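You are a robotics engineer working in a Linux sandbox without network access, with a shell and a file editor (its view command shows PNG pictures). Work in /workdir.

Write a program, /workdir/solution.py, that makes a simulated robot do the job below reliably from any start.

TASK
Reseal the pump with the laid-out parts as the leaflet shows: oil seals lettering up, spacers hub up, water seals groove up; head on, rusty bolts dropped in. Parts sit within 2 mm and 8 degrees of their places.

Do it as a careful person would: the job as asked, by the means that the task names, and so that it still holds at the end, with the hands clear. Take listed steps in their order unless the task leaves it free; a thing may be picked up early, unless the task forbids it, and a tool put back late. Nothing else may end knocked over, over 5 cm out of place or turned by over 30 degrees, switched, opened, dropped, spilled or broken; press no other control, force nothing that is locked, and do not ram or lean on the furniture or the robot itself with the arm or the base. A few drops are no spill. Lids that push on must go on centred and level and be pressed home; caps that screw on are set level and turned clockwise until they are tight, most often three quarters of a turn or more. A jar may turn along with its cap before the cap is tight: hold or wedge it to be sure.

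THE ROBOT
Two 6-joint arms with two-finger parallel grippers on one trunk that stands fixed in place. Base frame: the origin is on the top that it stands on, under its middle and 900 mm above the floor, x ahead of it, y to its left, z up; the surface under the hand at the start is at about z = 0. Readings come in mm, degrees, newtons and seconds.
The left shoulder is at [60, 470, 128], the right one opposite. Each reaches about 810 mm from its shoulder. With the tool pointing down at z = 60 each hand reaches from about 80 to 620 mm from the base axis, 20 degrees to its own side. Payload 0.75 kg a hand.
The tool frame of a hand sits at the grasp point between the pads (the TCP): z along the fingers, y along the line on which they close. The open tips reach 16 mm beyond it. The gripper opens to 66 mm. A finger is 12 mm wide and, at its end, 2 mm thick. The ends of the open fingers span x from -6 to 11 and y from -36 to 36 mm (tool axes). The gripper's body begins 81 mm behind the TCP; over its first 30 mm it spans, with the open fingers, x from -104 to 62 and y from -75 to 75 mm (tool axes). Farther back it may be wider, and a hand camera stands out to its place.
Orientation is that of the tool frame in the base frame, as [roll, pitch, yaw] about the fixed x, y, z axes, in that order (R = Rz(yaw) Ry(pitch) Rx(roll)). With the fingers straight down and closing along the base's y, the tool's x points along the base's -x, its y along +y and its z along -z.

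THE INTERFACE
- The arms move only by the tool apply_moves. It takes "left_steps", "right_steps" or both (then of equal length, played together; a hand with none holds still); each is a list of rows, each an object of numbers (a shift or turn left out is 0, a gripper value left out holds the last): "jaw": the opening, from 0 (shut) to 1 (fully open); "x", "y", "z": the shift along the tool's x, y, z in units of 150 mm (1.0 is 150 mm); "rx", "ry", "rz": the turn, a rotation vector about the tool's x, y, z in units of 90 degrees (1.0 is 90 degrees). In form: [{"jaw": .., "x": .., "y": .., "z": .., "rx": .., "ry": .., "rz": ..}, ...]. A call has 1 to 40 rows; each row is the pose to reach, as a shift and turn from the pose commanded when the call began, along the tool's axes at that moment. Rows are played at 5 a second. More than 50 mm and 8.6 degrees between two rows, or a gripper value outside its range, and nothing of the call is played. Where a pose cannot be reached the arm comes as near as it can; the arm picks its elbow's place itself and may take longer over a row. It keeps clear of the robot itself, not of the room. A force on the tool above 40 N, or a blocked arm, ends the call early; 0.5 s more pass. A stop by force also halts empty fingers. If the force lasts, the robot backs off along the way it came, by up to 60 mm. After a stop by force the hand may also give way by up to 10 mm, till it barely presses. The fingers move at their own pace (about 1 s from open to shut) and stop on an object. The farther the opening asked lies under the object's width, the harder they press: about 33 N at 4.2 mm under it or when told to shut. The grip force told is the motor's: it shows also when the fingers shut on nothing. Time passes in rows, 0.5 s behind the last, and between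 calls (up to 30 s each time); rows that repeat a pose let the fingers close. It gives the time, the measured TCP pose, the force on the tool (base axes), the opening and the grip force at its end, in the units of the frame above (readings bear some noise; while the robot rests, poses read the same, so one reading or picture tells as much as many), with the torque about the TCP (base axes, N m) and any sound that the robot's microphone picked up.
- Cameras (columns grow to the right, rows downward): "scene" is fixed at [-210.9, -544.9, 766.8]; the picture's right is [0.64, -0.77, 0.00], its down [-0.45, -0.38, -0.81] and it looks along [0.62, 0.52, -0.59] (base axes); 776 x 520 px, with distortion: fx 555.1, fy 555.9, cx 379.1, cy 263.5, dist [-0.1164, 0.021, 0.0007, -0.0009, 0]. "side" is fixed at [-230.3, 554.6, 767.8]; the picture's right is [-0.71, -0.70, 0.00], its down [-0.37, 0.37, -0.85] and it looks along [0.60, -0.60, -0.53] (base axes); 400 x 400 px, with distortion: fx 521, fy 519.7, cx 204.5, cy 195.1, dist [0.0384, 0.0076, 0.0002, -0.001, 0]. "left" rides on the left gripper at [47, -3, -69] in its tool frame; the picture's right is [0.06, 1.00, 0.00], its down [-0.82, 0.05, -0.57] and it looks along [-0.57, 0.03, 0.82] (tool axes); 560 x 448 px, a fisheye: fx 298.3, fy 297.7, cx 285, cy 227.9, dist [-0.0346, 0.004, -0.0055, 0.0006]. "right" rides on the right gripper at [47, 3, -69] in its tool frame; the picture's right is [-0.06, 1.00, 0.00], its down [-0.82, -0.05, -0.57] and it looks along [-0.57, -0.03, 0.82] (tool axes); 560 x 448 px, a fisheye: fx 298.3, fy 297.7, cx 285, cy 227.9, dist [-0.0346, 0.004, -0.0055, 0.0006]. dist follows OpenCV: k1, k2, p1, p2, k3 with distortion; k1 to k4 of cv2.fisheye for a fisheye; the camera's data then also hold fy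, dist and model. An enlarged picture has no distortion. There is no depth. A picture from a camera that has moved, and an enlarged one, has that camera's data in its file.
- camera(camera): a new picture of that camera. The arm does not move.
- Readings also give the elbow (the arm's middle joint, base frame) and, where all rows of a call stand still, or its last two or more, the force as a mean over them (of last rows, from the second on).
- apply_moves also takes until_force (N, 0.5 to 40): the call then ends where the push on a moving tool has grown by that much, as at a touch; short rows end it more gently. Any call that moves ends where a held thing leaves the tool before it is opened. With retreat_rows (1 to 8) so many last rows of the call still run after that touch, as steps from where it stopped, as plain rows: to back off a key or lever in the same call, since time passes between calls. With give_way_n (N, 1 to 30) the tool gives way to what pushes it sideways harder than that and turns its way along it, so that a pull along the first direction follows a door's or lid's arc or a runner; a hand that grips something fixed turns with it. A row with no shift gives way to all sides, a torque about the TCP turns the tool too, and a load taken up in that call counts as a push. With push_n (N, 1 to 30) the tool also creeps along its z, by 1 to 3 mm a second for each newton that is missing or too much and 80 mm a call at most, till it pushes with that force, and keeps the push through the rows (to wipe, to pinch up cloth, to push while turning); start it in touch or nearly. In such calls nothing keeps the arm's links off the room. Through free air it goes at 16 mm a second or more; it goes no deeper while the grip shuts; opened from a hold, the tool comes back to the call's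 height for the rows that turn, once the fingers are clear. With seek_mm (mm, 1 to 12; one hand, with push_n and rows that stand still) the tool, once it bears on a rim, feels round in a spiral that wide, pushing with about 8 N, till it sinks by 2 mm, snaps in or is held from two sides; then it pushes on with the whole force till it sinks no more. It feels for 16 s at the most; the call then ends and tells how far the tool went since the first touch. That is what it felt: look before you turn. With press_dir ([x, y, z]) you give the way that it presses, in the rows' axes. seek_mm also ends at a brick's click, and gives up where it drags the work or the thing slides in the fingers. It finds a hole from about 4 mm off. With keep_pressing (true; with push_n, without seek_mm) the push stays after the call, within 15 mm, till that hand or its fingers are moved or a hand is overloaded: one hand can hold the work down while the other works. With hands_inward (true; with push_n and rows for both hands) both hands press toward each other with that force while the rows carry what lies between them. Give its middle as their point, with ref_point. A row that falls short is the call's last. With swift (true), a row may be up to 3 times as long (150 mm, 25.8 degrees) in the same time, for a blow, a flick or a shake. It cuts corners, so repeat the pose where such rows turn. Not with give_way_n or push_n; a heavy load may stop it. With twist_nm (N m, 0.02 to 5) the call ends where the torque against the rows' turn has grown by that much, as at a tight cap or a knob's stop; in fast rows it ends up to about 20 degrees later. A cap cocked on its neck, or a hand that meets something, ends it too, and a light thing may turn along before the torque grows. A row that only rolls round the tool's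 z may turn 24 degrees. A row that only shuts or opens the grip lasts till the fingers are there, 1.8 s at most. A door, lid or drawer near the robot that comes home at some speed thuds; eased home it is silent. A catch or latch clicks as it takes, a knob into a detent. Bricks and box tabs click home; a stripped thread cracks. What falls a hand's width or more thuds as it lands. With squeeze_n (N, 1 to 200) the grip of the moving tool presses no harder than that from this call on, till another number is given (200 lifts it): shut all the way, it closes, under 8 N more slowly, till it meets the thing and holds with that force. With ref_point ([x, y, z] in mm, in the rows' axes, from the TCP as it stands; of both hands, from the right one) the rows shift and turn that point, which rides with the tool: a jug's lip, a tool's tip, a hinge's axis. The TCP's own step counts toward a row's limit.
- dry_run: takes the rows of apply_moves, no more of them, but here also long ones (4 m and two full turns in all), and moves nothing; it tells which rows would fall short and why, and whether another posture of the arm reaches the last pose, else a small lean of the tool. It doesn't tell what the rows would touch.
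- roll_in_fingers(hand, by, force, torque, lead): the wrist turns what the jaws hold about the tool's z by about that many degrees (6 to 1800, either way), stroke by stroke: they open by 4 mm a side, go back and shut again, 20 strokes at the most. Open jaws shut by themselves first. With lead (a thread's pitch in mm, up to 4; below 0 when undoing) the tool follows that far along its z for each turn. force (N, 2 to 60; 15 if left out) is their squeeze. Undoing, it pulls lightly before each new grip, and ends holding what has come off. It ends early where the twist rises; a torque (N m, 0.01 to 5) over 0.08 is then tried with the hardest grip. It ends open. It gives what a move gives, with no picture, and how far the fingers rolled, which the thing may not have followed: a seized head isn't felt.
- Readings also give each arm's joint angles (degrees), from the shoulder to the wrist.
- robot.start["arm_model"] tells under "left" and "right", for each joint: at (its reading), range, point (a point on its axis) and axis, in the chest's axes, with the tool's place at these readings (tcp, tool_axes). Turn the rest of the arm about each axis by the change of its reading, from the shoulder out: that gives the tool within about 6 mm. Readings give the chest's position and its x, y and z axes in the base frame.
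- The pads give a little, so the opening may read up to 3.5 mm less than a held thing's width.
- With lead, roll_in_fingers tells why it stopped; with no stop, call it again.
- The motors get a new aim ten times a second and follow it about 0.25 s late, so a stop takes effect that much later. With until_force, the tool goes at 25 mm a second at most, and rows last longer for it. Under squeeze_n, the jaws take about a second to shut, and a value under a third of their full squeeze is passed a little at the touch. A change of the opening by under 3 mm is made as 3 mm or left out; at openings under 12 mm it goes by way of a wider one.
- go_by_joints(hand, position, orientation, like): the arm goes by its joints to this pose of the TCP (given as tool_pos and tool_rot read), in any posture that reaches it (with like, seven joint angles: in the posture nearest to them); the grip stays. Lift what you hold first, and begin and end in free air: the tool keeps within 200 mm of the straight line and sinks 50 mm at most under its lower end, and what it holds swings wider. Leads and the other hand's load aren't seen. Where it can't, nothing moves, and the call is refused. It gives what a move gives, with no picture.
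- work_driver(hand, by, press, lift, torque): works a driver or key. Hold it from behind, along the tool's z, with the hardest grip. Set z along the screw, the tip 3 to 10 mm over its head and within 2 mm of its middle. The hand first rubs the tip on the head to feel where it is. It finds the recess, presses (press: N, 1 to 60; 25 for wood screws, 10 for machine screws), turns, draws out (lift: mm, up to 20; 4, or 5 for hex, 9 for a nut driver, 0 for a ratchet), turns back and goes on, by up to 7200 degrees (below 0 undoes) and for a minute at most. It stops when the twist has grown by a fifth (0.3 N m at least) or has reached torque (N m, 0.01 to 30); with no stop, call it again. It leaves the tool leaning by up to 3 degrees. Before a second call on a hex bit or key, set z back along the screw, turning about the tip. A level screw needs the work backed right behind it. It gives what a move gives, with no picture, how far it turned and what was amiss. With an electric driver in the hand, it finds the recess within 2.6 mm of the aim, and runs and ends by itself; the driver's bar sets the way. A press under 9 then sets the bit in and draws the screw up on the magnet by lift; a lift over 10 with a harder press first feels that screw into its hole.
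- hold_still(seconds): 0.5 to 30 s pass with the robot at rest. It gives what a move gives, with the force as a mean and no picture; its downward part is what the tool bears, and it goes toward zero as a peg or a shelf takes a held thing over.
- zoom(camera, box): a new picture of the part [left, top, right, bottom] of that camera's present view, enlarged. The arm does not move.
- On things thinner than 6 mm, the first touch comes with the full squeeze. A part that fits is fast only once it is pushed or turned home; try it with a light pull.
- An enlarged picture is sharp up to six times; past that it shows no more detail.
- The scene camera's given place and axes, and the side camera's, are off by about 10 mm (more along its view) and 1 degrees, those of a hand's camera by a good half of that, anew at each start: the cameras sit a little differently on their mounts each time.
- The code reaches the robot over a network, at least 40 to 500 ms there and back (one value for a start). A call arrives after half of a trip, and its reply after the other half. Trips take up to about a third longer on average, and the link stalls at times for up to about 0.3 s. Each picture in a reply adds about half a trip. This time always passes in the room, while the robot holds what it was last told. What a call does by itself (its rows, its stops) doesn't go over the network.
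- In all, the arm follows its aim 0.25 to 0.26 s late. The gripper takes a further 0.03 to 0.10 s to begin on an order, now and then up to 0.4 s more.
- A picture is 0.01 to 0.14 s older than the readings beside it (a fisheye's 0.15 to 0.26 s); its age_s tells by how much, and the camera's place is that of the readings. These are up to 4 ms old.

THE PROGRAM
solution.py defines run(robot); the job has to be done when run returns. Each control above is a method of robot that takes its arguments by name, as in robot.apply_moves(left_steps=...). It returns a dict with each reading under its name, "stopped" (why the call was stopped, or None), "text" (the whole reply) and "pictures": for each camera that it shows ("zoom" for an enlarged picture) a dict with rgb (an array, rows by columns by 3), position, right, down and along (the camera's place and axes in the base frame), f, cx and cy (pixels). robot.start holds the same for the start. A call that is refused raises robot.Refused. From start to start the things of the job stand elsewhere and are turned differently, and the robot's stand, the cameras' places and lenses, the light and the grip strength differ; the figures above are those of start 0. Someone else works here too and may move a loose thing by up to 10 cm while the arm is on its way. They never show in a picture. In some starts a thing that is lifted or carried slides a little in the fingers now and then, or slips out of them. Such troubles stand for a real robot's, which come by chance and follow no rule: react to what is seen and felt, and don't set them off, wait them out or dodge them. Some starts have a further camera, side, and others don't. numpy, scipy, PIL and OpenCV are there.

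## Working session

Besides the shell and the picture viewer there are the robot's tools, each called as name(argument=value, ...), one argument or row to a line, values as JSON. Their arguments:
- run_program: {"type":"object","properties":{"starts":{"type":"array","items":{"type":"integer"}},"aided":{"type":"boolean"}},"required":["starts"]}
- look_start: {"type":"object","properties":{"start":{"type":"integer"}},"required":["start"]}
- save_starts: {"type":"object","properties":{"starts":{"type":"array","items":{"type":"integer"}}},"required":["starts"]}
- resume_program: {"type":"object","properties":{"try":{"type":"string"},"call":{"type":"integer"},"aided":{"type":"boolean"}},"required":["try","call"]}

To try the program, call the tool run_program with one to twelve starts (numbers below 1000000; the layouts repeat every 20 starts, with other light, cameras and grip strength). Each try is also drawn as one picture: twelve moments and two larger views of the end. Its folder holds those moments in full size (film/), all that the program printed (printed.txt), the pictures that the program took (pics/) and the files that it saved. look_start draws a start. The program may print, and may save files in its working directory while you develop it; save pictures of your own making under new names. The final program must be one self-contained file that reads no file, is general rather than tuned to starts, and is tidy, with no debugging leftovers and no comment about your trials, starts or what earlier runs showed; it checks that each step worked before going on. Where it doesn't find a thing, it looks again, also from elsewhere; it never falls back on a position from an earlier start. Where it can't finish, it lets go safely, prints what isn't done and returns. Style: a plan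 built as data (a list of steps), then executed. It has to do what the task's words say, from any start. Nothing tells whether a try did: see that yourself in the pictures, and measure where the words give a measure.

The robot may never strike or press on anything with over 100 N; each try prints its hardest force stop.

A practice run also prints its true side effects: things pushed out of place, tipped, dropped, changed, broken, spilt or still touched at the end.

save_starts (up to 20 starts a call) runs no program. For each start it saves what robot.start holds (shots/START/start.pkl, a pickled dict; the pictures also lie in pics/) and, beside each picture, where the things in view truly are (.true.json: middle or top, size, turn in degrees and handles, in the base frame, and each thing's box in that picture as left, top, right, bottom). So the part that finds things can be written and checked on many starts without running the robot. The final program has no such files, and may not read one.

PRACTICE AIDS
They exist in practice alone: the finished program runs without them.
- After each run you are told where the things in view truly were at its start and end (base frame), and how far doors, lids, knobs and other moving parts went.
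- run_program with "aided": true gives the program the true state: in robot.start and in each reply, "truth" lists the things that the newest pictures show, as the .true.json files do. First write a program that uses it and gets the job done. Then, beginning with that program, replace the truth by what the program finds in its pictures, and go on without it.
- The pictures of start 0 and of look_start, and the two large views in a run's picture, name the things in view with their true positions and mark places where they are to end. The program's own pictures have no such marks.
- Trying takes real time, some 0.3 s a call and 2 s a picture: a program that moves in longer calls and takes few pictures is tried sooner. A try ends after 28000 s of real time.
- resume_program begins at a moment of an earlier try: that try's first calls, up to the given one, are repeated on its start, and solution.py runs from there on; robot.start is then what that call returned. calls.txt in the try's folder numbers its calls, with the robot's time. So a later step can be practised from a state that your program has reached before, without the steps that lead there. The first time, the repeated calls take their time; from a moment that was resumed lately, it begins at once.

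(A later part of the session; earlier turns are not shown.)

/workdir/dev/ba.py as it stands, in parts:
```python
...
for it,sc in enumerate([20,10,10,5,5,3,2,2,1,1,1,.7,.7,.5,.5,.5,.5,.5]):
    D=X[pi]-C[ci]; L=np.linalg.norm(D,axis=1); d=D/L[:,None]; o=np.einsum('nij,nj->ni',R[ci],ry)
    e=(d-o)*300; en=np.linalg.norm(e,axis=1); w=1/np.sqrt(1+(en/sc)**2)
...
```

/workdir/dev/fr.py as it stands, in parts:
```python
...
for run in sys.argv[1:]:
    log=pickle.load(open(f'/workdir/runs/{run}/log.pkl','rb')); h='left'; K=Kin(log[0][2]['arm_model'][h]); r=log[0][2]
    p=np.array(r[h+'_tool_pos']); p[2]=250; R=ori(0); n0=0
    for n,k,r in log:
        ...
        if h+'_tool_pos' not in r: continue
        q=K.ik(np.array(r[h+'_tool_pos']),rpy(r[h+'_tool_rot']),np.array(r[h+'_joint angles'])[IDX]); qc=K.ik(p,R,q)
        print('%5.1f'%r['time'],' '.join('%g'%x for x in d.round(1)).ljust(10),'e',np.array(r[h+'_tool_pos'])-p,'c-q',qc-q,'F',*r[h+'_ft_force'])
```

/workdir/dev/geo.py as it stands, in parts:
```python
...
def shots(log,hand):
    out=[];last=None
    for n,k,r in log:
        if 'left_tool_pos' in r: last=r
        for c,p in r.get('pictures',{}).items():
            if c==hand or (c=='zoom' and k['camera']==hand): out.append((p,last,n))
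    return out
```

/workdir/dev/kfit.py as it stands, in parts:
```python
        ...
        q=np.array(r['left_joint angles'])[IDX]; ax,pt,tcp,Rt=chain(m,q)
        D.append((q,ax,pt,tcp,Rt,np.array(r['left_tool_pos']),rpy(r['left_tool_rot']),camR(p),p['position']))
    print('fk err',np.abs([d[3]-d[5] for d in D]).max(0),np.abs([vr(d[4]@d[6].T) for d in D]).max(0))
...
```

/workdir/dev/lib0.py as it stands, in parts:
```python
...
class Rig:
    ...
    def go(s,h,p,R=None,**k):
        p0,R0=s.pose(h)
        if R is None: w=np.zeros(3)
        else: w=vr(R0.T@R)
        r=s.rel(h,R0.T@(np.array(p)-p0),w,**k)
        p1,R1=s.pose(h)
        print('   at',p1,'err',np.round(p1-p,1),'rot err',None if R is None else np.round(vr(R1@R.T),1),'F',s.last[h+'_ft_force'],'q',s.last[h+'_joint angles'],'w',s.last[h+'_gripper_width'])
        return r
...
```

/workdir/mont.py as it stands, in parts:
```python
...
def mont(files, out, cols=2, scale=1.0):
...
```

```bash
mkdir -p /workdir/dev/src; cd /workdir/dev; cat > src/a_core.py <<'E'
import math

import cv2
import numpy as np
from scipy import ndimage
from scipy.spatial.transform import Rotation

UP = np.array([0.0, 0.0, 1.0])
EX, EY = np.eye(3)[:2]
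HANDS = ("left", "right")


class Failed(Exception):
    """A step could not be done."""


# ---------------------------------------------------------------- geometry

def vec(*values):
    return np.array(values, float)


def norm(v):
    return float(np.linalg.norm(v))


def unit(v):
    v = np.asarray(v, float)
    return v / (np.linalg.norm(v, axis=-1, keepdims=True) + 1e-12)


def turn(rotvec):
    """Rotation matrix of a rotation vector in degrees."""
    return cv2.Rodrigues(np.radians(np.asarray(rotvec, float)))[0]


def turn_of(rot):
    return np.degrees(Rotation.from_matrix(rot).as_rotvec())


def rot_y(deg):
    c, s = math.cos(math.radians(deg)), math.sin(math.radians(deg))
    return np.array([[c, 0, s], [0, 1, 0], [-s, 0, c]])


def rot_z(deg):
    c, s = math.cos(math.radians(deg)), math.sin(math.radians(deg))
    return np.array([[c, -s, 0], [s, c, 0], [0, 0, 1]])


def swing(a, b):
    """The least rotation that takes direction a to direction b."""
    axis = np.cross(unit(a), unit(b))
    return turn(unit(axis) * math.degrees(math.atan2(norm(axis), unit(a) @ unit(b))))


def angle_between(a, b):
    return math.degrees(math.acos(np.clip(unit(a) @ unit(b), -1, 1)))


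def heading(v):
    return math.degrees(math.atan2(v[1], v[0]))


def wrap(deg):
    return (deg + 180) % 360 - 180


def nearest_rotation(m):
    u, _, vt = np.linalg.svd(m)
    return u @ vt


def attitude(yaw, lean=0.0):
    """Fingers down, the camera looking toward yaw; a positive lean raises the camera."""
    return rot_z(yaw) @ rot_y(180 + lean)


class Pose:
    """A rigid transform."""

    def __init__(self, p, rot):
        self.p, self.rot = np.asarray(p, float), np.asarray(rot, float)

    def __matmul__(self, other):
        return Pose(self.p + self.rot @ other.p, self.rot @ other.rot)

    def __call__(self, points):
        return np.asarray(points, float) @ self.rot.T + self.p

    def inv(self):
        return Pose(-self.rot.T @ self.p, self.rot.T)

    def shifted(self, d):
        return Pose(self.p + d, self.rot)

    def toward(self, other, part):
        w = turn_of(self.rot.T @ other.rot)
        return Pose(self.p + part * (other.p - self.p), self.rot @ turn(part * w))


def pose_at(point, in_tool, rot):
    """The tool pose of this rotation that brings a point of the tool to a place."""
    return Pose(point - rot @ in_tool, rot)


class Kinematics:
    """An arm with a spherical wrist, its lengths taken from the robot's arm model."""

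    JOINTS = [0, 1, 3, 4, 5, 6]

    def __init__(self, model, chest):
        axes = unit(np.array(model["axis"])[self.JOINTS])
        points = np.array(model["point"])[self.JOINTS] + chest
        link = Pose(np.zeros(3), np.eye(3))
        zero_axes, zero_points = [], []
        for axis, point, at in zip(axes, points, np.array(model["at"])[self.JOINTS]):
            zero_axes.append(link.rot @ axis)
            zero_points.append(link(point))
            back = turn(-at * axis)
            link = link @ Pose(point - back @ point, back)
        self.sign = np.round(np.sum(zero_axes, axis=1))
        self.range = np.array(model["range"])[self.JOINTS]
        self.shoulder = zero_points[1]
        upper = zero_points[2] - self.shoulder
        self.upper = norm(upper)
        self.crank = math.degrees(math.atan2(upper[0], upper[2]))
        self.fore = norm(zero_points[4] - zero_points[2])
        self.hand = norm(link(np.array(model["tcp"]) + chest) - zero_points[4])

    def frames(self, q):
        """The elbow, the wrist and the tool's pose."""
        t = q * self.sign
        base = rot_z(t[0])
        elbow = self.shoulder + self.upper * (base @ rot_y(t[1] + self.crank))[:, 2]
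        fore = base @ rot_y(t[1] + t[2])
        wrist = elbow + self.fore * fore[:, 2]
        rot = fore @ rot_z(t[3]) @ rot_y(t[4]) @ rot_z(t[5])
        return elbow, wrist, Pose(wrist + self.hand * rot[:, 2], rot)

    def forward(self, q):
        return self.frames(q)[2]

    def inverse(self, pose, near=None):
        """Joint angles with the wrist bent down (or nearest to `near`); None out of reach."""
        w = pose.p - self.hand * pose.rot[:, 2] - self.shoulder
        bend = (w @ w - self.upper ** 2 - self.fore ** 2) / (2 * self.upper * self.fore)
        if abs(bend) > 1:
            if near is None:
                return None
            bend = np.sign(bend)
        bend = math.acos(bend)
        rise = math.atan2(math.hypot(w[0], w[1]), w[2]) - math.atan2(
            self.fore * math.sin(bend), self.upper + self.fore * math.cos(bend))
        t = [heading(w), math.degrees(rise) - self.crank, math.degrees(bend) + self.crank]
        m = (rot_z(t[0]) @ rot_y(t[1] + t[2])).T @ pose.rot
        t += [heading(m[:, 2]), math.degrees(math.acos(np.clip(m[2, 2], -1, 1))),
              heading((-m[2, 0], m[2, 1]))]
        q = np.array(t) * self.sign
        if near is None:
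            return q
        other = q * [1, 1, 1, 1, -1, 1] + [0, 0, 0, 180, 0, 180]
        options = [near + wrap(o - near) for o in (q, other)]
        return min(options, key=lambda o: np.abs(o - near).sum())

    def jacobian(self, q, in_tool):
        """Shift of a point of the tool (mm) and the tool's turn, per degree of each joint."""
        here = self.forward(q)
        columns = []
        for d in np.eye(6) * 0.01:
            there = self.forward(q + d)
            spin = there.rot @ here.rot.T
            columns.append(np.r_[there(in_tool) - here(in_tool),
                                 np.degrees([spin[2, 1], spin[0, 2], spin[1, 0]])] * 100)
        return np.array(columns).T


# ---------------------------------------------------------------- pictures

class Picture:
    """A hand camera's picture; its pose follows the arm's present calibration."""

    def __init__(self, data, arm):
        self.rgb = np.ascontiguousarray(data["rgb"])
        self.height, self.width = self.rgb.shape[:2]
        self.focal = vec(data["f"], data.get("fy", data["f"]))
        self.centre = vec(data["cx"], data["cy"])
        self.dist = np.array(data["dist"], float) if data.get("model") == "fisheye" else None
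        axes = np.array([data["right"], data["down"], data["along"]], float).T
        self.given = Pose(data["position"], nearest_rotation(axes))
        self.arm, self.jaw, self.tool_read = arm, arm.jaw, arm.read_pose()
        self.locate()

    def locate(self):
        self.q = self.arm.joints_of_camera(self.given, self.tool_read)
        self.tool = self.arm.true_pose(self.q)
        self.camera = self.tool @ self.arm.mount

    def stretch(self, angle):
        k, a = self.dist, angle * angle
        return 1 + a * (k[0] + a * (k[1] + a * (k[2] + a * k[3])))

    def pixels(self, local):
        """Pixels of points given in the camera's frame."""
        if self.dist is None:
            return self.centre + self.focal * local[..., :2] / np.maximum(local[..., 2:], 1e-6)
        r = np.hypot(local[..., 0], local[..., 1]) + 1e-12
        angle = np.minimum(np.arctan2(r, local[..., 2]), 1.25)
        return self.centre + self.focal * local[..., :2] * (angle * self.stretch(angle) / r)[..., None]

    def project(self, points):
        return self.pixels((np.asarray(points, float) - self.camera.p) @ self.camera.rot)

    def rays(self, uv):
        """Directions of pixels in the camera's frame."""
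        xy = (np.asarray(uv, float) - self.centre) / self.focal
        if self.dist is None:
            return unit(np.concatenate([xy, np.ones_like(xy[..., :1])], -1))
        r = np.linalg.norm(xy, axis=-1, keepdims=True) + 1e-12
        angle = r
        for _ in range(8):
            angle = r / self.stretch(np.minimum(angle, 1.25))
        return np.concatenate([xy / r * np.sin(angle), np.cos(angle)], -1)

    def on_level(self, uv, z):
        d = self.rays(uv) @ self.camera.rot.T
        return self.camera.p + d * ((z - self.camera.p[2]) / d[..., 2])[..., None]

    def shows(self, uv, margin=0):
        inside = ((uv[..., 0] >= margin) & (uv[..., 0] <= self.width - 1 - margin)
                  & (uv[..., 1] >= margin) & (uv[..., 1] <= self.height - 1 - margin))
        if self.dist is None:
            return inside
        return inside & (np.linalg.norm((uv - self.centre) / self.focal, axis=-1) < 0.93)

    def sample(self, image, uv):
        """Values of an image of this picture's size at a 2-D array of pixels."""
        uv = uv.astype(np.float32)
        return cv2.remap(image, uv[..., 0], uv[..., 1], cv2.INTER_LINEAR,
                         borderMode=cv2.BORDER_REPLICATE)

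    def gray(self):
        return cv2.cvtColor(self.rgb.astype(np.float32), cv2.COLOR_RGB2GRAY)


# ---------------------------------------------------------------- the arm

OPEN = 66.0
TIP = vec(0, 0, 16)
FRICTION = vec(0.22, 0.62, 0.45, 0.06, 0.2, 0.08)
SAG = vec(0, -0.25, 0.1, 0, -0.2, 0)


class Arm:
    """One arm: its calibration, its commanded pose and its moves, all in true coordinates."""

    def __init__(self, robot, hand):
        start = robot.start
        self.robot, self.hand, self.side = robot, hand, 1 if hand == "left" else -1
        self.kin = Kinematics(start["arm_model"][hand], np.array(start["chest position"]))
        self.reading = start
        self.q = np.array(start[hand + "_joint angles"])[Kinematics.JOINTS]
        self.note(start)
        self.command = self.read_pose()
        self.offset = np.zeros(6)
        camera = start["pictures"][hand]
        axes = nearest_rotation(np.array([camera["right"], camera["down"], camera["along"]]).T)
        self.given_mount = self.read_pose().inv() @ Pose(camera["position"], axes)
        self.given_bias = np.zeros(3)
        self.mount = self.given_mount
        self.lens = Picture(camera, self)

    def read_pose(self):
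        rot = Rotation.from_euler("xyz", self.reading[self.hand + "_tool_rot"], degrees=True)
        return Pose(self.reading[self.hand + "_tool_pos"], rot.as_matrix())

    def note(self, reading):
        self.reading = reading
        self.jaw = reading[self.hand + "_gripper_width"]
        near = np.array(reading[self.hand + "_joint angles"])[Kinematics.JOINTS]
        self.q = self.kin.inverse(self.read_pose(), near)

    def joints_of_camera(self, given, tool_read):
        pose = given.shifted(-self.given_bias) @ self.given_mount.inv()
        return self.kin.inverse(pose, self.kin.inverse(tool_read, self.q))

    def true_pose(self, q=None):
        return self.kin.forward((self.q if q is None else q) + self.offset)

    def joints(self, pose, near=None):
        """Joint readings at which the tool truly has this pose."""
        q = self.kin.inverse(pose, None if near is None else near + self.offset)
        return None if q is None else q - self.offset

    def margin(self, q):
        """Degrees that this posture keeps from the joints' limits and from singular postures."""
        if q is None:
            return -99.0
        limits = min((q - self.kin.range[:, 0]).min(), (self.kin.range[:, 1] - q).min())
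        return min(limits, q[2] - self.kin.crank - 10, abs(q[4]) - 12)

    def look(self):
        data = self.robot.camera(camera=self.hand)["pictures"][self.hand]
        return self.seen(data)

    def zoom(self, points, margin=0.0):
        """An enlarged picture round these points."""
        points = np.atleast_2d(points)
        camera = self.true_pose() @ self.mount
        uv = self.lens.pixels(camera.inv()(points))
        pad = margin * self.lens.focal[0] / norm(points.mean(0) - camera.p)
        half = min(max((uv.max(0) - uv.min(0)).max() / 2 + pad, 42), 200)
        size = vec(self.lens.width, self.lens.height)
        middle = np.clip((uv.max(0) + uv.min(0)) / 2, half, size - half)
        box = [int(round(v)) for v in np.r_[middle - half, middle + half]]
        return self.seen(self.robot.zoom(camera=self.hand, box=box)["pictures"]["zoom"])

    def seen(self, data):
        picture = Picture(data, self)
        self.q = picture.q
        return picture

    def play(self, commands, jaws=None, **options):
        """Send commanded poses as rows, in as few calls as the limits allow."""
        jaws = jaws or [None] * len(commands)
        stopped = None
        while commands and not stopped:
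            rows = []
            for pose, jaw in zip(commands[:40], jaws):
                step = self.command.inv() @ pose
                spin = turn_of(step.rot)
                if norm(spin) > 150:
                    break
                row = dict(zip(("x", "y", "z", "rx", "ry", "rz"),
                               map(float, np.r_[step.p / 150, spin / 90])))
                if jaw is not None:
                    row["jaw"] = float(np.clip(jaw / OPEN, 0, 1))
                rows.append(row)
            self.note(self.robot.apply_moves(**{self.hand + "_steps": rows}, **options))
            self.command = commands[len(rows) - 1]
            commands, jaws = commands[len(rows):], jaws[len(rows):]
            stopped = self.reading["stopped"]
            if stopped or "out of reach" in self.reading["text"]:
                self.command = self.read_pose()
                stopped = stopped or "out of reach"
        return stopped

    def steps(self, start, goal, pace, straight):
        """Joint angles from start to goal, along a line in space or in the joints."""
        a, b = self.kin.forward(start), self.kin.forward(goal)
        count = max(1, math.ceil(norm(b.p - a.p) / pace))
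        while True:
            path = [start]
            for k in range(1, count + 1):
                q = start + (goal - start) * k / count
                path.append(self.kin.inverse(a.toward(b, k / count), q) if straight else q)
            poses = [self.kin.forward(q) for q in path]
            most = max(max(norm(v.p - u.p) / pace, norm(turn_of(u.rot.T @ v.rot)) / 6)
                       for u, v in zip(poses, poses[1:]))
            if most <= 1.001:
                return path[1:]
            count = math.ceil(count * most)

    def follow(self, legs, jaw=None, rest=1, **options):
        """Go through legs of (joint angles, mm a row, straight), leading each joint by its friction."""
        q_command = self.kin.inverse(self.command, self.q)
        here, commands = self.q, []
        for goal, pace, straight in legs:
            lead = np.where(np.abs(goal - here) > 0.04, np.sign(goal - here) * FRICTION + SAG,
                            q_command - here)
            commands += self.steps(q_command, goal + lead, pace, straight)
            here, q_command = goal, goal + lead
        commands = [self.kin.forward(q) for q in commands + commands[-1:] * rest]
        return self.play(commands, [jaw] * len(commands), **options)

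    def move(self, *poses, pace=25.0, **options):
        """Go in straight lines through true poses."""
        legs, q = [], self.q
        for pose in poses:
            q = self.joints(pose, q)
            legs.append((q, pace, True))
        return self.follow(legs, **options)

    def travel(self, goal, height, pace=35.0, **options):
        """Rise, swing over at this height of the fingertips, and come down to a true pose."""
        legs = []
        here = self.true_pose()
        for pose, near in ((here, self.q), (goal, None)):
            rise = max(0.0, height - pose(TIP)[2])
            while rise > 5 and self.margin(self.joints(pose.shifted(rise * UP))) < 0:
                rise -= 5
            legs.append((self.joints(pose.shifted(rise * UP), near), pace, near is not None))
        legs.append((self.joints(goal), pace * 0.6, True))
        return self.follow(legs, **options)

    def grip(self, width, **options):
        return self.play([self.command] * 2, [width] * 2, **options)


# ---------------------------------------------------------------- self-calibration

def skew(v):
    return np.cross(np.eye(3), v[..., None, :])


def find_features(picture, mask):
    gray = (255 * (picture.gray() / 255) ** 0.6).astype(np.uint8)
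    gray = cv2.resize(gray, None, fx=2, fy=2, interpolation=cv2.INTER_CUBIC)
    sift = cv2.SIFT_create(nfeatures=1500, contrastThreshold=0.012)
    keys, codes = sift.detectAndCompute(gray, cv2.resize(mask, None, fx=2, fy=2))
    uv = (np.array([k.pt for k in keys]) + 0.25) / 2 - 0.5
    return picture.rays(uv), np.sqrt(codes / codes.sum(1, keepdims=True))


def feature_tracks(pictures):
    """Lists of (picture index, ray) that show one and the same spot of the room."""
    masks = {}
    for arm in {p.arm for p in pictures}:
        bright = np.percentile([p.gray() for p in pictures if p.arm is arm], 85, axis=0)
        masks[arm] = cv2.erode(np.uint8(bright > 0.4 * np.percentile(bright, 80)), np.ones((11, 11)))
    features = [find_features(p, masks[p.arm]) for p in pictures]
    parent = {}

    def root(key):
        while parent.setdefault(key, key) != key:
            key = parent[key]
        return key

    for i, (rays_i, codes_i) in enumerate(features):
        for j, (rays_j, codes_j) in enumerate(features[:i]):
            likeness = codes_i @ codes_j.T
            best = likeness.argmax(1)
            top = np.sqrt(np.maximum(1 - np.partition(likeness, -2, axis=1)[:, -2:], 0))
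            a = np.flatnonzero(top[:, 1] < 0.78 * top[:, 0])
            b = best[a]
            one, two = pictures[i].camera, pictures[j].camera
            plane = unit(np.cross(two.p - one.p, rays_i[a] @ one.rot.T))
            fits = np.abs(np.sum(plane * (rays_j[b] @ two.rot.T), 1)) < 0.22
            a, b = a[fits], b[fits]
            if len(a) < 14:
                continue
            _, inlier = cv2.findEssentialMat(
                rays_i[a, :2] / rays_i[a, 2:], rays_j[b, :2] / rays_j[b, 2:], np.eye(3),
                cv2.RANSAC, 0.999, 0.003)
            if inlier is not None and inlier.sum() >= 14:
                for k in np.flatnonzero(inlier):
                    parent[root((i, a[k]))] = root((j, b[k]))
    groups = {}
    for key in list(parent):
        groups.setdefault(root(key), []).append(key)
    return [[(i, features[i][0][k]) for i, k in group] for group in groups.values()
            if len(group) >= 3 and len({i for i, _ in group}) == len(group)]


def crossing(origins, directions):
    """The point nearest to some rays, and how well they fix it."""
    across = np.eye(3) - directions[:, :, None] * directions[:, None, :]
    total = across.sum(0) + 1e-9 * np.eye(3)
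    return np.linalg.solve(total, np.einsum("nij,nj->i", across, origins)), np.linalg.eigvalsh(total)[0]


def fit_given_mount(arm, pictures):
    """How the camera's given place relates to the tool's reading."""
    rots = [p.tool_read.rot.T @ p.given.rot for p in pictures]
    rows = [np.c_[p.tool_read.rot, np.eye(3)] for p in pictures] + [0.2 * np.eye(6)[3:]]
    gaps = [p.given.p - p.tool_read.p for p in pictures] + [np.zeros(3)]
    x = np.linalg.lstsq(np.vstack(rows), np.concatenate(gaps), rcond=None)[0]
    arm.given_mount, arm.given_bias = Pose(x[:3], nearest_rotation(np.mean(rots, 0))), x[3:]
    arm.mount = arm.given_mount


def calibrate(arms, pictures):
    """Bundle adjustment of the joints' zero errors and the cameras' mounts; gives the spots."""
    for arm in arms:
        fit_given_mount(arm, [p for p in pictures if p.arm is arm])
    for picture in pictures:
        picture.locate()
    tracks, spots = [], []
    for track in feature_tracks(pictures):
        spot, strength = crossing(np.array([pictures[i].camera.p for i, _ in track]),
                                  np.array([pictures[i].camera.rot @ ray for i, ray in track]))
        if strength > 0.02:
            tracks.append(track)
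            spots.append(spot)
    if len(tracks) < 60:
        raise Failed("too few features to calibrate the hand cameras")
    spots = np.array(spots)
    view = np.array([i for track in tracks for i, _ in track])
    spot = np.array([k for k, track in enumerate(tracks) for _ in track])
    ray = np.array([r for track in tracks for _, r in track])
    spread = np.r_[np.tile([2, 2, 2, 6, 2, 2, 6, 6, 8, 0.5, 0.5, 0.5], len(arms)),
                   np.tile([0.2, 0.2, 0.2, 0.03, 0.03, 0.03], len(pictures))]
    x = np.zeros(len(spread))
    first = 12 * len(arms)
    for scale in (30, 20, 10, 10, 5, 5, 3, 2, 1.5, 1, 1, 0.7, 0.7, 0.5, 0.5, 0.5, 0.5, 0.5):
        places, rots = [], []
        slopes = np.zeros((len(pictures), 6, len(x)))
        for i, picture in enumerate(pictures):
            k, arm, own = 12 * arms.index(picture.arm), picture.arm, slice(first + 6 * i, first + 6 * i + 6)
            places.append(picture.camera.p + x[own][:3])
            rots.append(turn(x[own][3:]) @ picture.camera.rot)
            slopes[i, :, k:k + 6] = arm.kin.jacobian(picture.q + arm.offset, arm.mount.p)
            slopes[i, :3, k + 6:k + 9] = slopes[i, 3:, k + 9:k + 12] = picture.tool.rot
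            slopes[i, :, own] = np.eye(6)
        to_spot = spots[spot] - np.array(places)[view]
        d, seen = unit(to_spot), np.einsum("nij,nj->ni", np.array(rots)[view], ray)
        error = 300 * (d - seen)
        miss = np.linalg.norm(error, axis=1)
        weight = 3 / np.sqrt(1 + (miss / scale) ** 2)[:, None, None]
        by_spot = (300 * weight * (np.eye(3) - d[:, :, None] * d[:, None, :])
                   / np.linalg.norm(to_spot, axis=1)[:, None, None])
        by_x = np.concatenate([-by_spot, np.radians(300) * weight * skew(seen)], 2) @ slopes[view]
        error = error[:, :, None] * weight
        own = np.tile(1e-5 * np.eye(3), (len(spots), 1, 1))
        mixed, pull = np.zeros((len(spots), 3, len(x))), np.zeros((len(spots), 3, 1))
        for total, term in ((own, by_spot), (mixed, by_x), (pull, error)):
            np.add.at(total, spot, by_spot.transpose(0, 2, 1) @ term)
        inverse = np.linalg.inv(own)
        flat, shared = by_x.reshape(-1, len(x)), mixed.reshape(-1, len(x))
        step = np.linalg.solve(
            flat.T @ flat - shared.T @ (inverse @ mixed).reshape(-1, len(x)) + np.diag(spread ** -2),
            shared.T @ (inverse @ pull).ravel() - flat.T @ error.ravel() - x / spread ** 2)
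        spots -= (inverse @ (pull + mixed @ step[:, None]))[:, :, 0]
        x += step
        for k, arm in enumerate(arms):
            part = x[12 * k:12 * k + 12]
            arm.offset = part[:6].copy()
            arm.mount = Pose(arm.given_mount.p + part[6:9], turn(part[9:]) @ arm.given_mount.rot)
        for picture in pictures:
            picture.locate()
    if np.median(miss) > 0.8:
        raise Failed("the hand cameras' pictures do not agree")
    good = np.bincount(spot, miss > 1, len(spots)) == 0
    return spots[good]


SURVEY = [  # x, y toward the hand's own side, z, yaw toward that side, lean, sideways lean
    (390, 240, 210, 0, 25, 0),
    (330, 130, 130, 50, 0, 0),
    (260, 120, 200, 20, 20, -15),
    (260, 20, 160, -60, 5, 0),
    (370, 60, 170, -110, 0, 15),
    (420, 20, 140, -45, -15, 0),
    (490, 120, 150, -20, -5, -10),
    (470, 200, 200, -80, 10, -15),
    (400, 200, 240, -130, 15, 10),
    (400, 160, 260, -30, -5, 20),
]


def survey_poses(arm):
    for x, y, z, yaw, lean, sideways in SURVEY:
        yield Pose((x, arm.side * y, z),
                   attitude(arm.side * yaw, lean) @ turn((arm.side * sideways, 0, 0)))


def park(arm):
    arm.travel(Pose((270, arm.side * 420, 240), attitude(-arm.side * 15)), 200)
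E
cat > devlib.py <<'E'
import sys, pickle, time, os, glob, types, builtins, json
import numpy as np
np.set_printoptions(suppress=True,linewidth=200,precision=2)
def source(): return '\n\n'.join(open(f).read().rstrip()+'\n' for f in sorted(glob.glob('/workdir/dev/src/*.py')))
def load():
    m=types.ModuleType('sol'); src=source(); fn='/tmp/sol_%d.py'%(hash(src)%10**8); open(fn,'w').write(src); exec(compile(src,fn,'exec'),m.__dict__); sys.modules['sol']=m; return m
class Proxy:
    """logs every call to log.pkl (a stream)"""
    def __init__(s,robot):
        s._r=robot; s.start=robot.start; s.Refused=robot.Refused; s._f=open('log.pkl','wb'); s.n=0; s._dump(('start',{},robot.start)); s.out=open('out.txt','w')
    def _dump(s,e):
        import cv2
        n,k,r=e; r=dict(r)
        if r.get('pictures'): r['pictures']={c:dict(p,rgb=cv2.imencode('.png',p['rgb'],[cv2.IMWRITE_PNG_COMPRESSION,1])[1]) for c,p in r['pictures'].items()}
        pickle.dump((n,k,r),s._f); s._f.flush()
    def say(s,*a): builtins.print('[%d]'%s.n,*a,file=s.out,flush=True)
    def __getattr__(s,name):
        def f(**k):
            t=time.time(); r=getattr(s._r,name)(**k); s.n+=1; s._dump((name,k,dict(r,real=time.time()-t)))
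            if r.get('stopped'): s.say('STOPPED',r['stopped'])
            return r
        return f
def readlog(run):
    import cv2
    f=open(f'/workdir/runs/{run}/log.pkl','rb'); L=[]
    while True:
        try: L.append(pickle.load(f))
        except Exception: break
    return L
def dec(r):
    import cv2
    r=dict(r)
    if r.get('pictures'): r['pictures']={c:dict(p,rgb=cv2.imdecode(p['rgb'],1)) for c,p in r['pictures'].items()}
    return r
class Fake:
    def __init__(s,L): s.start=dec(L[0][2]); s.Refused=Exception
def rebuild(S,run,upto=None):
    """arms and pictures of a logged run (pictures carry .n, the call number)"""
    L=readlog(run); rb=Fake(L); arms={h:S.Arm(rb,h) for h in S.HANDS}; P=[]
    for n,(name,k,r) in enumerate(L[:upto]):
        if n==0: continue
        if 'left_tool_pos' in r:
            for a in arms.values(): a.note(r)
        if name in('camera','zoom') and k['camera'] in arms:
            p=S.Picture(list(dec(r)['pictures'].values())[0],arms[k['camera']]); p.n=n; P.append(p)
    return L,arms,P
def truth(i):
    T={}
    for c in ['scene','left','right','side']:
        for th in json.load(open(f'/workdir/shots/{i%20}/pics/000_{c}.true.json'))['things']: T[(th['name'],tuple(th['centre']))]=th
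    return list(T.values())
E
cat > /tmp/a.py <<'E'
import sys; sys.path.insert(0,'/workdir/dev')
from devlib import *
S=load()
class R: start=pickle.load(open('/workdir/shots/0/start.pkl','rb'))
for h in S.HANDS:
    a=S.Arm(R,h); print(a.q,a.kin.forward(np.array(R.start[h+'_joint angles'])[a.kin.JOINTS]).p,a.read_pose().p,a.kin.sign,a.kin.upper,a.kin.fore,a.kin.hand)
    for p in S.survey_poses(a): q=a.joints(p); print(q,a.margin(q))
E
python3 /tmp/a.py
```

```text
[ 52.79  21.57  57.08   0.05 102.27  52.5 ] [335.76 105.94 244.16] [336.  106.  244.5] [-1.  1.  1. -1.  1. -1.] 305.91583809930466 300.02351574156546 199.73134702719832
[ 29.01  23.45  64.36  12.95 113.82  31.99] 12.177829465903713
[ 51.53  16.45  86.89  -0.    76.67 101.53] 49.333755175116536
[ 53.34  22.19  68.21  14.91 109.66  73.23] 16.343690558360592
[65.82 32.04 56.39  0.51 96.54  5.86] 29.45918412152912
[ 50.01  53.54  16.07   8.89 123.13 -55.96] -5.156139953879334
[51.95 36.06 54.44 -1.86 74.62  7.21] 33.21181004560171
[ 43.12  45.16  35.52 -11.28  98.53  21.81] 14.298252932395123
[ 40.51  24.89  62.27 -17.84  90.69 -41.36] 35.312239701621934
[ 44.76  23.55  56.72 -14.83 110.62 -87.84] 15.377168276759278
[33.96 15.49 65.75 19.62 92.21  4.98] 33.793961620154235
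[50.55  8.2  76.37  0.01 96.35 50.25] [ 312.17 -163.75  245.05] [ 312.3 -163.5  245.2] [1. 1. 1. 1. 1. 1.] 305.91028096486076 299.98858311093335 199.7253753031694
[ 29.05  23.51  64.27  12.97 113.84  32.04] 12.156762572489342
[ 51.56  16.52  86.78  -0.    76.7  101.56] 49.303275907828336
[ 53.37  22.27  68.08  14.92 109.69  73.27] 16.3081098567757
[65.84 32.15 56.21  0.51 96.62  5.88] 29.384934456317296
[ 50.04  54.43  14.32   8.99 123.99 -55.76] -6.899938464858668
[51.98 36.16 54.26 -1.87 74.69  7.23] 33.04176701846863
[ 43.15  45.31  35.25 -11.28  98.65  21.81] 14.0345864535647
[ 40.55  24.97  62.15 -17.85  90.74 -41.34] 35.25992904012597
[ 44.8   23.64  56.58 -14.83 110.68 -87.82] 15.320381740687282
[34.01 15.55 65.66 19.62 92.22  5.03] 33.78166765835755
```

```bash
cd /workdir; sed -i 's/(370, 60, 170, -110, 0, 15)/(370, 60, 150, -110, -5, -10)/' dev/src/a_core.py; cat > solution.py <<'E'
import sys; sys.path.insert(0,'/workdir/dev')
from devlib import *
S=load()
def run(robot):
    r=Proxy(robot); arms=[S.Arm(r,h) for h in S.HANDS]; P=[]
    S.park(arms[0])
    for a in arms[::-1]:
        for p in S.survey_poses(a):
            a.travel(p,120); r.say(a.hand,'err',a.true_pose().p-p.p,a.q-a.joints(p)); P.append(a.look())
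        a.travel(S.Pose((330,a.side*330,130),S.attitude(0,20)),150)
        for w in (66,40,20):
            a.grip(w); a.look(); a.zoom(a.true_pose()([[0,w/2,12],[0,-w/2,12]]),10)
        a.grip(66)
        if a.hand=='right': S.park(a)
    t=time.time(); X=S.calibrate(arms,P); r.say('cal',time.time()-t,len(X))
    for a in arms: r.say(a.offset,a.mount.p,S.turn_of(a.mount.rot@a.given_mount.rot.T),a.given_mount.p,a.given_bias)
E
```

```text
(no output)
```

run_program(
  starts=[0,1,8,14],
)

```text
start 0: the program ran to its end; ended at 110 s after 64 calls; force stops 0; side effects: none; picture: runs/006_start0/film.png
truly, at the start (base frame, mm): oil seal middle [211.0, -197.0, 2.0], turned 63.0 degrees; oil seal middle [441.0, 84.0, 2.0], turned 178.0 degrees; oil seal middle [355.0, 98.0, 2.0], turned 126.0 degrees; clean brass spacer middle [289.0, 27.0, 4.0], turned -12.0 degrees; clean brass spacer middle [439.0, 29.0, 4.0], turned 81.0 degrees; scuffed brass spacer middle [371.0, -260.0, 4.0], turned -100.0 degrees; water seal middle [343.0, -88.0, 4.0], turned -48.0 degrees; water seal middle [491.0, 51.0, 3.0], turned 167.0 degrees; water seal middle [265.0, -181.0, 3.0], turned -9.0 degrees; brass pump head middle [550.0, -29.0, 24.0], turned -9.0 degrees; rusty bolt middle [423.0, -32.0, 4.0], turned -19.0 degrees; rusty bolt middle [350.0, 10.0, 4.0], turned 0.0 degrees; rusty bolt middle [278.0, -18.0, 4.0], turned -179.0 degrees; rusty bolt middle [223.0, 19.0, 4.0], turned -124.0 degrees; rusty bolt middle [215.0, -69.0, 4.0], turned -72.0 degrees; right pump plunger middle [390.0, 180.0, 84.0], slid to -3.5 (shut -4.0, open 4.0)
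truly, at the end (base frame, mm): oil seal middle [211.0, -197.0, 2.0], turned 63.0 degrees; oil seal middle [441.0, 84.0, 2.0], turned 178.0 degrees; oil seal middle [355.0, 98.0, 2.0], turned 126.0 degrees; clean brass spacer middle [289.0, 27.0, 4.0], turned -12.0 degrees; clean brass spacer middle [439.0, 29.0, 4.0], turned 81.0 degrees; scuffed brass spacer middle [371.0, -260.0, 4.0], turned -100.0 degrees; water seal middle [343.0, -88.0, 4.0], turned -48.0 degrees; water seal middle [491.0, 51.0, 3.0], turned 167.0 degrees; water seal middle [265.0, -181.0, 3.0], turned -9.0 degrees; brass pump head middle [550.0, -29.0, 24.0], turned -9.0 degrees; rusty bolt middle [423.0, -32.0, 4.0], turned -19.0 degrees; rusty bolt middle [350.0, 10.0, 4.0], turned 0.0 degrees; rusty bolt middle [278.0, -18.0, 4.0], turned -179.0 degrees; rusty bolt middle [223.0, 19.0, 4.0], turned -124.0 degrees; rusty bolt middle [215.0, -69.0, 4.0], turned -72.0 degrees; pump hand wheel middle [390.0, 296.0, 49.0], turned to 0.0 degrees (shut 0.0, open 360.0)
truly, parts that move: right pump plunger slides from -4 (shut) to 4 (open) mm: -3.5 at the start, -3.5 to -3.5 on the way, -3.5 at the end; torn carton flap turns from 0 (shut) to 120 (open) degrees: -0 at the start, -0 to -0 on the way, -0 at the end; left pump plunger slides from -4 (shut) to 4 (open) mm: -0 at the start, -0 to -0 on the way, -0 at the end; middle pump plunger slides from -4 (shut) to 4 (open) mm: 3.5 at the start, 3.5 to 3.5 on the way, 3.5 at the end; pump hand wheel turns from 0 (shut) to 360 (open) degrees: 0 at the start, 0 to 0 on the way, 0 at the end

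start 1: the program ran to its end; ended at 99 s after 64 calls; force stops 0; side effects: none; picture: runs/006_start1/film.png
truly, at the start (base frame, mm): oil seal middle [324.0, -214.0, 2.0], turned -2.0 degrees; oil seal middle [276.0, -209.0, 2.0], turned 106.0 degrees; oil seal middle [318.0, -80.0, 4.0], turned 34.0 degrees; clean brass spacer middle [543.0, -61.0, 4.0], turned -45.0 degrees; clean brass spacer middle [452.0, 40.0, 4.0], turned 134.0 degrees; scuffed brass spacer middle [463.0, -279.0, 4.0], turned 82.0 degrees; water seal middle [217.0, 67.0, 3.0], turned -147.0 degrees; water seal middle [390.0, -218.0, 3.0], turned 125.0 degrees; water seal middle [365.0, 61.0, 3.0], turned -22.0 degrees; brass pump head middle [561.0, 75.0, 24.0], turned 42.0 degrees; rusty bolt middle [475.0, -30.0, 4.0], turned 13.0 degrees; rusty bolt middle [322.0, 21.0, 4.0], turned -4.0 degrees; rusty bolt middle [285.0, -20.0, 4.0], turned -172.0 degrees; rusty bolt middle [227.0, 15.0, 4.0], turned -86.0 degrees; rusty bolt middle [319.0, -133.0, 4.0], turned -80.0 degrees; right pump plunger middle [390.0, 180.0, 84.0], slid to -3.5 (shut -4.0, open 4.0)
truly, at the end (base frame, mm): oil seal middle [324.0, -214.0, 2.0], turned -2.0 degrees; oil seal middle [276.0, -209.0, 2.0], turned 106.0 degrees; oil seal middle [318.0, -80.0, 4.0], turned 34.0 degrees; clean brass spacer middle [543.0, -61.0, 4.0], turned -45.0 degrees; clean brass spacer middle [452.0, 40.0, 4.0], turned 134.0 degrees; scuffed brass spacer middle [463.0, -279.0, 4.0], turned 82.0 degrees; water seal middle [217.0, 67.0, 3.0], turned -147.0 degrees; water seal middle [390.0, -218.0, 3.0], turned 125.0 degrees; water seal middle [365.0, 61.0, 3.0], turned -22.0 degrees; brass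 pump head middle [561.0, 75.0, 24.0], turned 42.0 degrees; rusty bolt middle [475.0, -30.0, 4.0], turned 13.0 degrees; rusty bolt middle [322.0, 21.0, 4.0], turned -4.0 degrees; rusty bolt middle [285.0, -20.0, 4.0], turned -172.0 degrees; rusty bolt middle [227.0, 15.0, 4.0], turned -86.0 degrees; rusty bolt middle [319.0, -133.0, 4.0], turned -80.0 degrees; pump hand wheel middle [390.0, 296.0, 49.0], turned to 0.0 degrees (shut 0.0, open 360.0)
truly, parts that move: right pump plunger slides from -4 (shut) to 4 (open) mm: -3.5 at the start, -3.5 to -3.5 on the way, -3.5 at the end; torn carton flap turns from 0 (shut) to 120 (open) degrees: -0 at the start, -0 to -0 on the way, -0 at the end; middle pump plunger slides from -4 (shut) to 4 (open) mm: 3.5 at the start, 3.5 to 3.5 on the way, 3.5 at the end; pump hand wheel turns from 0 (shut) to 360 (open) degrees: 0 at the start, 0 to 0 on the way, 0 at the end

start 8: the program ran to its end; ended at 102 s after 64 calls; force stops 0; side effects: none; picture: runs/006_start8/film.png
truly, at the start (base frame, mm): oil seal middle [471.0, 186.0, 2.0], turned 75.0 degrees; oil seal middle [554.0, 6.0, 2.0], turned -28.0 degrees; oil seal middle [399.0, -120.0, 2.0], turned -103.0 degrees; clean brass spacer middle [268.0, 127.0, 4.0], turned -87.0 degrees; clean brass spacer middle [401.0, 112.0, 4.0], turned 98.0 degrees; scuffed brass spacer middle [561.0, 195.0, 4.0], turned -43.0 degrees; water seal middle [311.0, -42.0, 3.0], turned -63.0 degrees; water seal middle [264.0, 55.0, 3.0], turned -101.0 degrees; water seal middle [344.0, -104.0, 3.0], turned 137.0 degrees; brass pump head middle [509.0, 113.0, 24.0], turned 2.0 degrees; rusty bolt middle [494.0, 25.0, 4.0], turned 12.0 degrees; rusty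 bolt middle [329.0, 116.0, 4.0], turned -2.0 degrees; rusty bolt middle [270.0, 90.0, 4.0], turned 180.0 degrees; rusty bolt middle [219.0, 115.0, 4.0], turned -93.0 degrees; rusty bolt middle [222.0, 24.0, 4.0], turned -100.0 degrees; large o-ring middle [269.0, 14.0, 1.0], turned 20.0 degrees
truly, at the end (base frame, mm): oil seal middle [471.0, 186.0, 2.0], turned 75.0 degrees; oil seal middle [554.0, 6.0, 2.0], turned -28.0 degrees; oil seal middle [399.0, -120.0, 2.0], turned -103.0 degrees; clean brass spacer middle [268.0, 127.0, 4.0], turned -87.0 degrees; clean brass spacer middle [401.0, 112.0, 4.0], turned 98.0 degrees; scuffed brass spacer middle [561.0, 195.0, 4.0], turned -43.0 degrees; water seal middle [311.0, -42.0, 3.0], turned -63.0 degrees; water seal middle [264.0, 55.0, 3.0], turned -101.0 degrees; water seal middle [344.0, -104.0, 3.0], turned 137.0 degrees; brass pump head middle [509.0, 113.0, 24.0], turned 2.0 degrees; rusty bolt middle [494.0, 25.0, 4.0], turned 12.0 degrees; rusty bolt middle [329.0, 116.0, 4.0], turned -2.0 degrees; rusty bolt middle [270.0, 90.0, 4.0], turned 180.0 degrees; rusty bolt middle [219.0, 115.0, 4.0], turned -93.0 degrees; rusty bolt middle [222.0, 24.0, 4.0], turned -100.0 degrees; middle pump plunger middle [390.0, 310.0, 91.0], slid to 3.5 (shut -4.0, open 4.0)
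truly, parts that move: left pump plunger slides from -4 (shut) to 4 (open) mm: -0 at the start, -0 to -0 on the way, -0 at the end; torn carton flap turns from 0 (shut) to 120 (open) degrees: -0 at the start, -0 to -0 on the way, -0 at the end; right pump plunger slides from -4 (shut) to 4 (open) mm: -3.5 at the start, -3.5 to -3.5 on the way, -3.5 at the end; middle pump plunger slides from -4 (shut) to 4 (open) mm: 3.5 at the start, 3.5 to 3.5 on the way, 3.5 at the end

start 14: the program ran to its end; ended at 89 s after 64 calls; force stops 0; side effects: none; picture: runs/006_start14/film.png
truly, at the start (base frame, mm): oil seal middle [411.0, 182.0, 2.0], turned 56.0 degrees; oil seal middle [261.0, -119.0, 2.0], turned -174.0 degrees; oil seal middle [375.0, 43.0, 2.0], turned 27.0 degrees; clean brass spacer middle [533.0, -103.0, 4.0], turned 34.0 degrees; clean brass spacer middle [414.0, 129.0, 4.0], turned 133.0 degrees; scuffed brass spacer middle [561.0, -17.0, 4.0], turned -92.0 degrees; water seal middle [275.0, -162.0, 3.0], turned -40.0 degrees; water seal middle [223.0, -29.0, 3.0], turned 101.0 degrees; water seal middle [533.0, 112.0, 3.0], turned -82.0 degrees; brass pump head middle [543.0, 186.0, 24.0], turned -174.0 degrees; rusty bolt middle [510.0, 36.0, 4.0], turned 25.0 degrees; rusty bolt middle [480.0, 107.0, 4.0], turned 17.0 degrees; rusty bolt middle [271.0, 123.0, 4.0], turned 179.0 degrees; rusty bolt middle [227.0, 120.0, 4.0], turned -96.0 degrees; rusty bolt middle [217.0, 47.0, 4.0], turned -66.0 degrees; middle pump plunger middle [390.0, 310.0, 91.0], slid to 3.5 (shut -4.0, open 4.0)
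truly, at the end (base frame, mm): oil seal middle [411.0, 182.0, 2.0], turned 56.0 degrees; oil seal middle [261.0, -119.0, 2.0], turned -174.0 degrees; oil seal middle [375.0, 43.0, 2.0], turned 27.0 degrees; clean brass spacer middle [533.0, -103.0, 4.0], turned 34.0 degrees; clean brass spacer middle [414.0, 129.0, 4.0], turned 133.0 degrees; scuffed brass spacer middle [561.0, -17.0, 4.0], turned -92.0 degrees; water seal middle [275.0, -162.0, 3.0], turned -40.0 degrees; water seal middle [223.0, -29.0, 3.0], turned 101.0 degrees; water seal middle [533.0, 112.0, 3.0], turned -82.0 degrees; brass pump head middle [543.0, 186.0, 24.0], turned -174.0 degrees; rusty bolt middle [510.0, 36.0, 4.0], turned 25.0 degrees; rusty bolt middle [480.0, 107.0, 4.0], turned 17.0 degrees; rusty bolt middle [271.0, 123.0, 4.0], turned 179.0 degrees; rusty bolt middle [227.0, 120.0, 4.0], turned -96.0 degrees; rusty bolt middle [217.0, 47.0, 4.0], turned -66.0 degrees; middle pump plunger middle [390.0, 310.0, 91.0], slid to 3.5 (shut -4.0, open 4.0)
truly, parts that move: middle pump plunger slides from -4 (shut) to 4 (open) mm: 3.5 at the start, 3.5 to 3.5 on the way, 3.5 at the end; left pump plunger slides from -4 (shut) to 4 (open) mm: -0 at the start, -0 to -0 on the way, -0 at the end; torn carton flap turns from 0 (shut) to 120 (open) degrees: -0 at the start, -0 to -0 on the way, -0 at the end; right pump plunger slides from -4 (shut) to 4 (open) mm: -3.5 at the start, -3.5 to -3.5 on the way, -3.5 at the end
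```

```bash
cd /workdir; cat runs/006_start0/out.txt; tail -qn 3 runs/006_start{1,8,14}/out.txt
```

```text
[2] right err [ 0.9 -1.7 -0.9] [-0.44 -0.24  0.55  0.32 -0.51  0.03]
[4] right err [0.3 0.1 1. ] [ 0.02  0.02 -0.22 -0.1   0.23 -0.05]
[6] right err [-1.  -1.5  0.7] [ 0.15 -0.47  0.5  -0.38 -0.16  0.01]
[8] right err [-1.2  1.4 -2.5] [ 0.23  0.11  0.28 -0.09 -0.49  0.22]
[10] right err [ 1.5  0.3 -5.1] [-0.06  0.57  0.03 -0.14 -0.32  0.45]
[12] right err [-0.7 -0.9 -0.3] [-0.01  0.06 -0.11  0.03  0.45  0.08]
[14] right err [ 2.3  0.1 -1.3] [-0.21  1.36 -2.32  0.12  1.28 -0.34]
[16] right err [ 0.3  1.8 -2.3] [-0.    0.5  -0.44  0.36  0.16  0.14]
[18] right err [-1.   0.4 -1.3] [ 0.09 -0.13  0.45  0.12 -0.24 -0.  ]
[20] right err [ 1.6 -1.9 -0.8] [-0.41  0.04  0.13  0.23 -0.02 -0.21]
[34] left err [-1.7  0.6 -0.1] [-0.08 -0.46  0.77  0.25 -0.34 -0.31]
[36] left err [-1.4 -0.8 -2.8] [ 0.21  0.08  0.43  0.   -0.51  0.21]
[38] left err [ 0.1  0.8 -0.5] [ 0.08 -0.21  0.34 -0.38 -0.25  0.02]
[40] left err [-0.3 -1.1  0.1] [ 0.21  0.17 -0.32 -0.3   0.08  0.07]
[42] left err [-0.7  1.8 -3.7] [-0.12 -0.13  0.88  0.18 -0.51 -0.06]
[44] left err [-0.8  0.6  0. ] [ 0.08 -0.16  0.26 -0.16  0.02 -0.07]
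[46] left err [-0.1  1.2  0.1] [-0.24 -0.28  0.44  0.45 -0.13  0.02]
[48] left err [ 0.  -0.1 -3.8] [-0.16  0.07  0.52  0.44 -0.49  0.08]
[50] left err [ 0.9 -1.1 -1.5] [-0.05  0.19 -0.05  0.19 -0.28 -0.08]
[52] left err [ 2.   2.6 -2.5] [-0.51 -0.03  0.56  0.24 -0.32 -0.43]
[64] cal 18.744595050811768 214
[64] [-1.61 -0.39  0.96  4.52 -0.65 -0.16] [ 54.4   -8.41 -79.46] [ 0.07 -0.17  0.04] [ 46.99  -2.84 -68.6 ] [ 0.88 -0.61  0.46]
[64] [ 1.04  0.27 -0.19 -2.69 -0.35  0.47] [ 47.17   0.95 -77.29] [-0.05 -0.27  0.04] [ 47.19   2.79 -68.49] [-0.22  0.39  0.2 ]
[64] cal 16.04121732711792 227
[64] [-1.67 -0.24 -0.36  6.13 -1.19  1.41] [ 46.71  -4.52 -70.54] [ 0.15 -0.09 -0.08] [ 47.03  -2.82 -68.45] [-0.79 -1.07  0.7 ]
[64] [ 0.09  0.05 -0.19 -2.28  0.58  2.49] [ 54.99  -1.51 -74.04] [-0.31 -0.03  0.18] [ 47.1    2.86 -68.06] [0.34 0.33 0.71]
[64] cal 18.71951174736023 376
[64] [-0.67  0.32  0.19  2.86 -2.21  2.22] [ 41.28  -3.97 -68.96] [-0.15  0.4  -0.13] [ 46.96  -2.89 -68.33] [1.22 0.61 0.81]
[64] [ 0.87  0.7  -0.46 -3.45 -0.43  1.68] [ 47.45  10.44 -69.31] [ 0.4  -0.02  0.06] [ 47.07   2.9  -68.31] [-0.39 -0.3   0.55]
[64] cal 15.330228090286255 256
[64] [-0.8  -0.51  0.73  2.96 -0.55 -0.51] [ 54.89  -7.4  -63.93] [ 0.48 -0.59  0.05] [ 46.93  -2.82 -68.17] [0.78 1.02 0.94]
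[64] [-0.74 -0.23  0.11  1.28  1.74 -2.98] [ 43.67   5.21 -65.81] [-0.25 -0.45 -0.2 ] [ 47.     2.75 -68.38] [-0.36 -0.35  0.32]
```

```bash
cd /workdir; cat >> dev/devlib.py <<'E'
def calibrated(S,run,upto=None):
    """rebuild + calibration from the first 20 survey pictures, cached"""
    L,arms,P=rebuild(S,run,upto); f=f'/workdir/runs/{run}/cal.pkl'
    if not os.path.exists(f):
        sv=[]
        for h in S.HANDS: sv+=[p for p in P if p.arm is arms[h] and p.dist is not None][:len(S.SURVEY)]
        X=S.calibrate(list(arms.values()),sv); savecal(arms.values(),f,X)
    loadcal(S,arms.values(),f)
    for p in P: p.locate()
    return L,arms,P
def savecal(arms,f,X=None):
    pickle.dump(dict({a.hand:(a.offset,a.mount.p,a.mount.rot,a.given_mount.p,a.given_mount.rot,a.given_bias) for a in arms},X=X),open(f,'wb'))
def loadcal(S,arms,f):
    C=pickle.load(open(f,'rb'))
    for a in arms:
        c=C[a.hand]; a.offset=c[0]; a.mount=S.Pose(c[1],c[2]); a.given_mount=S.Pose(c[3],c[4]); a.given_bias=c[5]
    return C.get('X')
def show(ims,out='/tmp/m.png',cols=2,scale=1.0):
    sys.path.insert(0,'/workdir'); from mont import mont
    mont([np.ascontiguousarray(np.clip(i[...,::-1] if i.ndim==3 else i,0,255).astype(np.uint8)) for i in ims],out,cols,scale)
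def gam(im,g=0.55): return (255*(np.clip(im,0,255)/255.)**g).astype(np.uint8)
E
cat > /tmp/a.py <<'E'
import sys; sys.path.insert(0,'/workdir/dev')
from devlib import *; import cv2
S=load(); out=[]
for st in (0,1,8,14):
    L,arms,P=calibrated(S,f'006_start{st}')
    if st in (1,8): continue
    xs=np.arange(760,100,-1.); ys=np.arange(450,-450,-1.); G=np.stack([xs[:,None]+0*ys,ys+0*xs[:,None],np.full((len(xs),len(ys)),2.)],-1)
    st_=[]
    for h in S.HANDS:
        sv=[p for p in P if p.arm is arms[h] and p.dist is not None][:10]
        br=np.percentile([p.gray() for p in sv],85,axis=0); m=cv2.erode(np.uint8(br>0.4*np.percentile(br,80)),np.ones((11,11)))
        for p in sv:
            uv=p.project(G); im=p.sample(p.rgb,uv).astype(np.float32); d=S.unit(G-p.camera.p)
            im[~(p.shows(uv)&(p.sample(m,uv)>0)&(d[...,2]<-0.55))]=np.nan; st_.append(im)
    M=np.nan_to_num(np.nanmedian(st_,0)).astype(np.uint8)
    for t in truth(st): cv2.circle(M,(int(450-t['centre'][1]),int(760-t['centre'][0])),1,(0,255,0),-1)
    out.append(M)
show(out)
E
python3 /tmp/a.py 2>&1 | grep -v -i warn
```

```text
  M=np.nan_to_num(np.nanmedian(st_,0)).astype(np.uint8)
```

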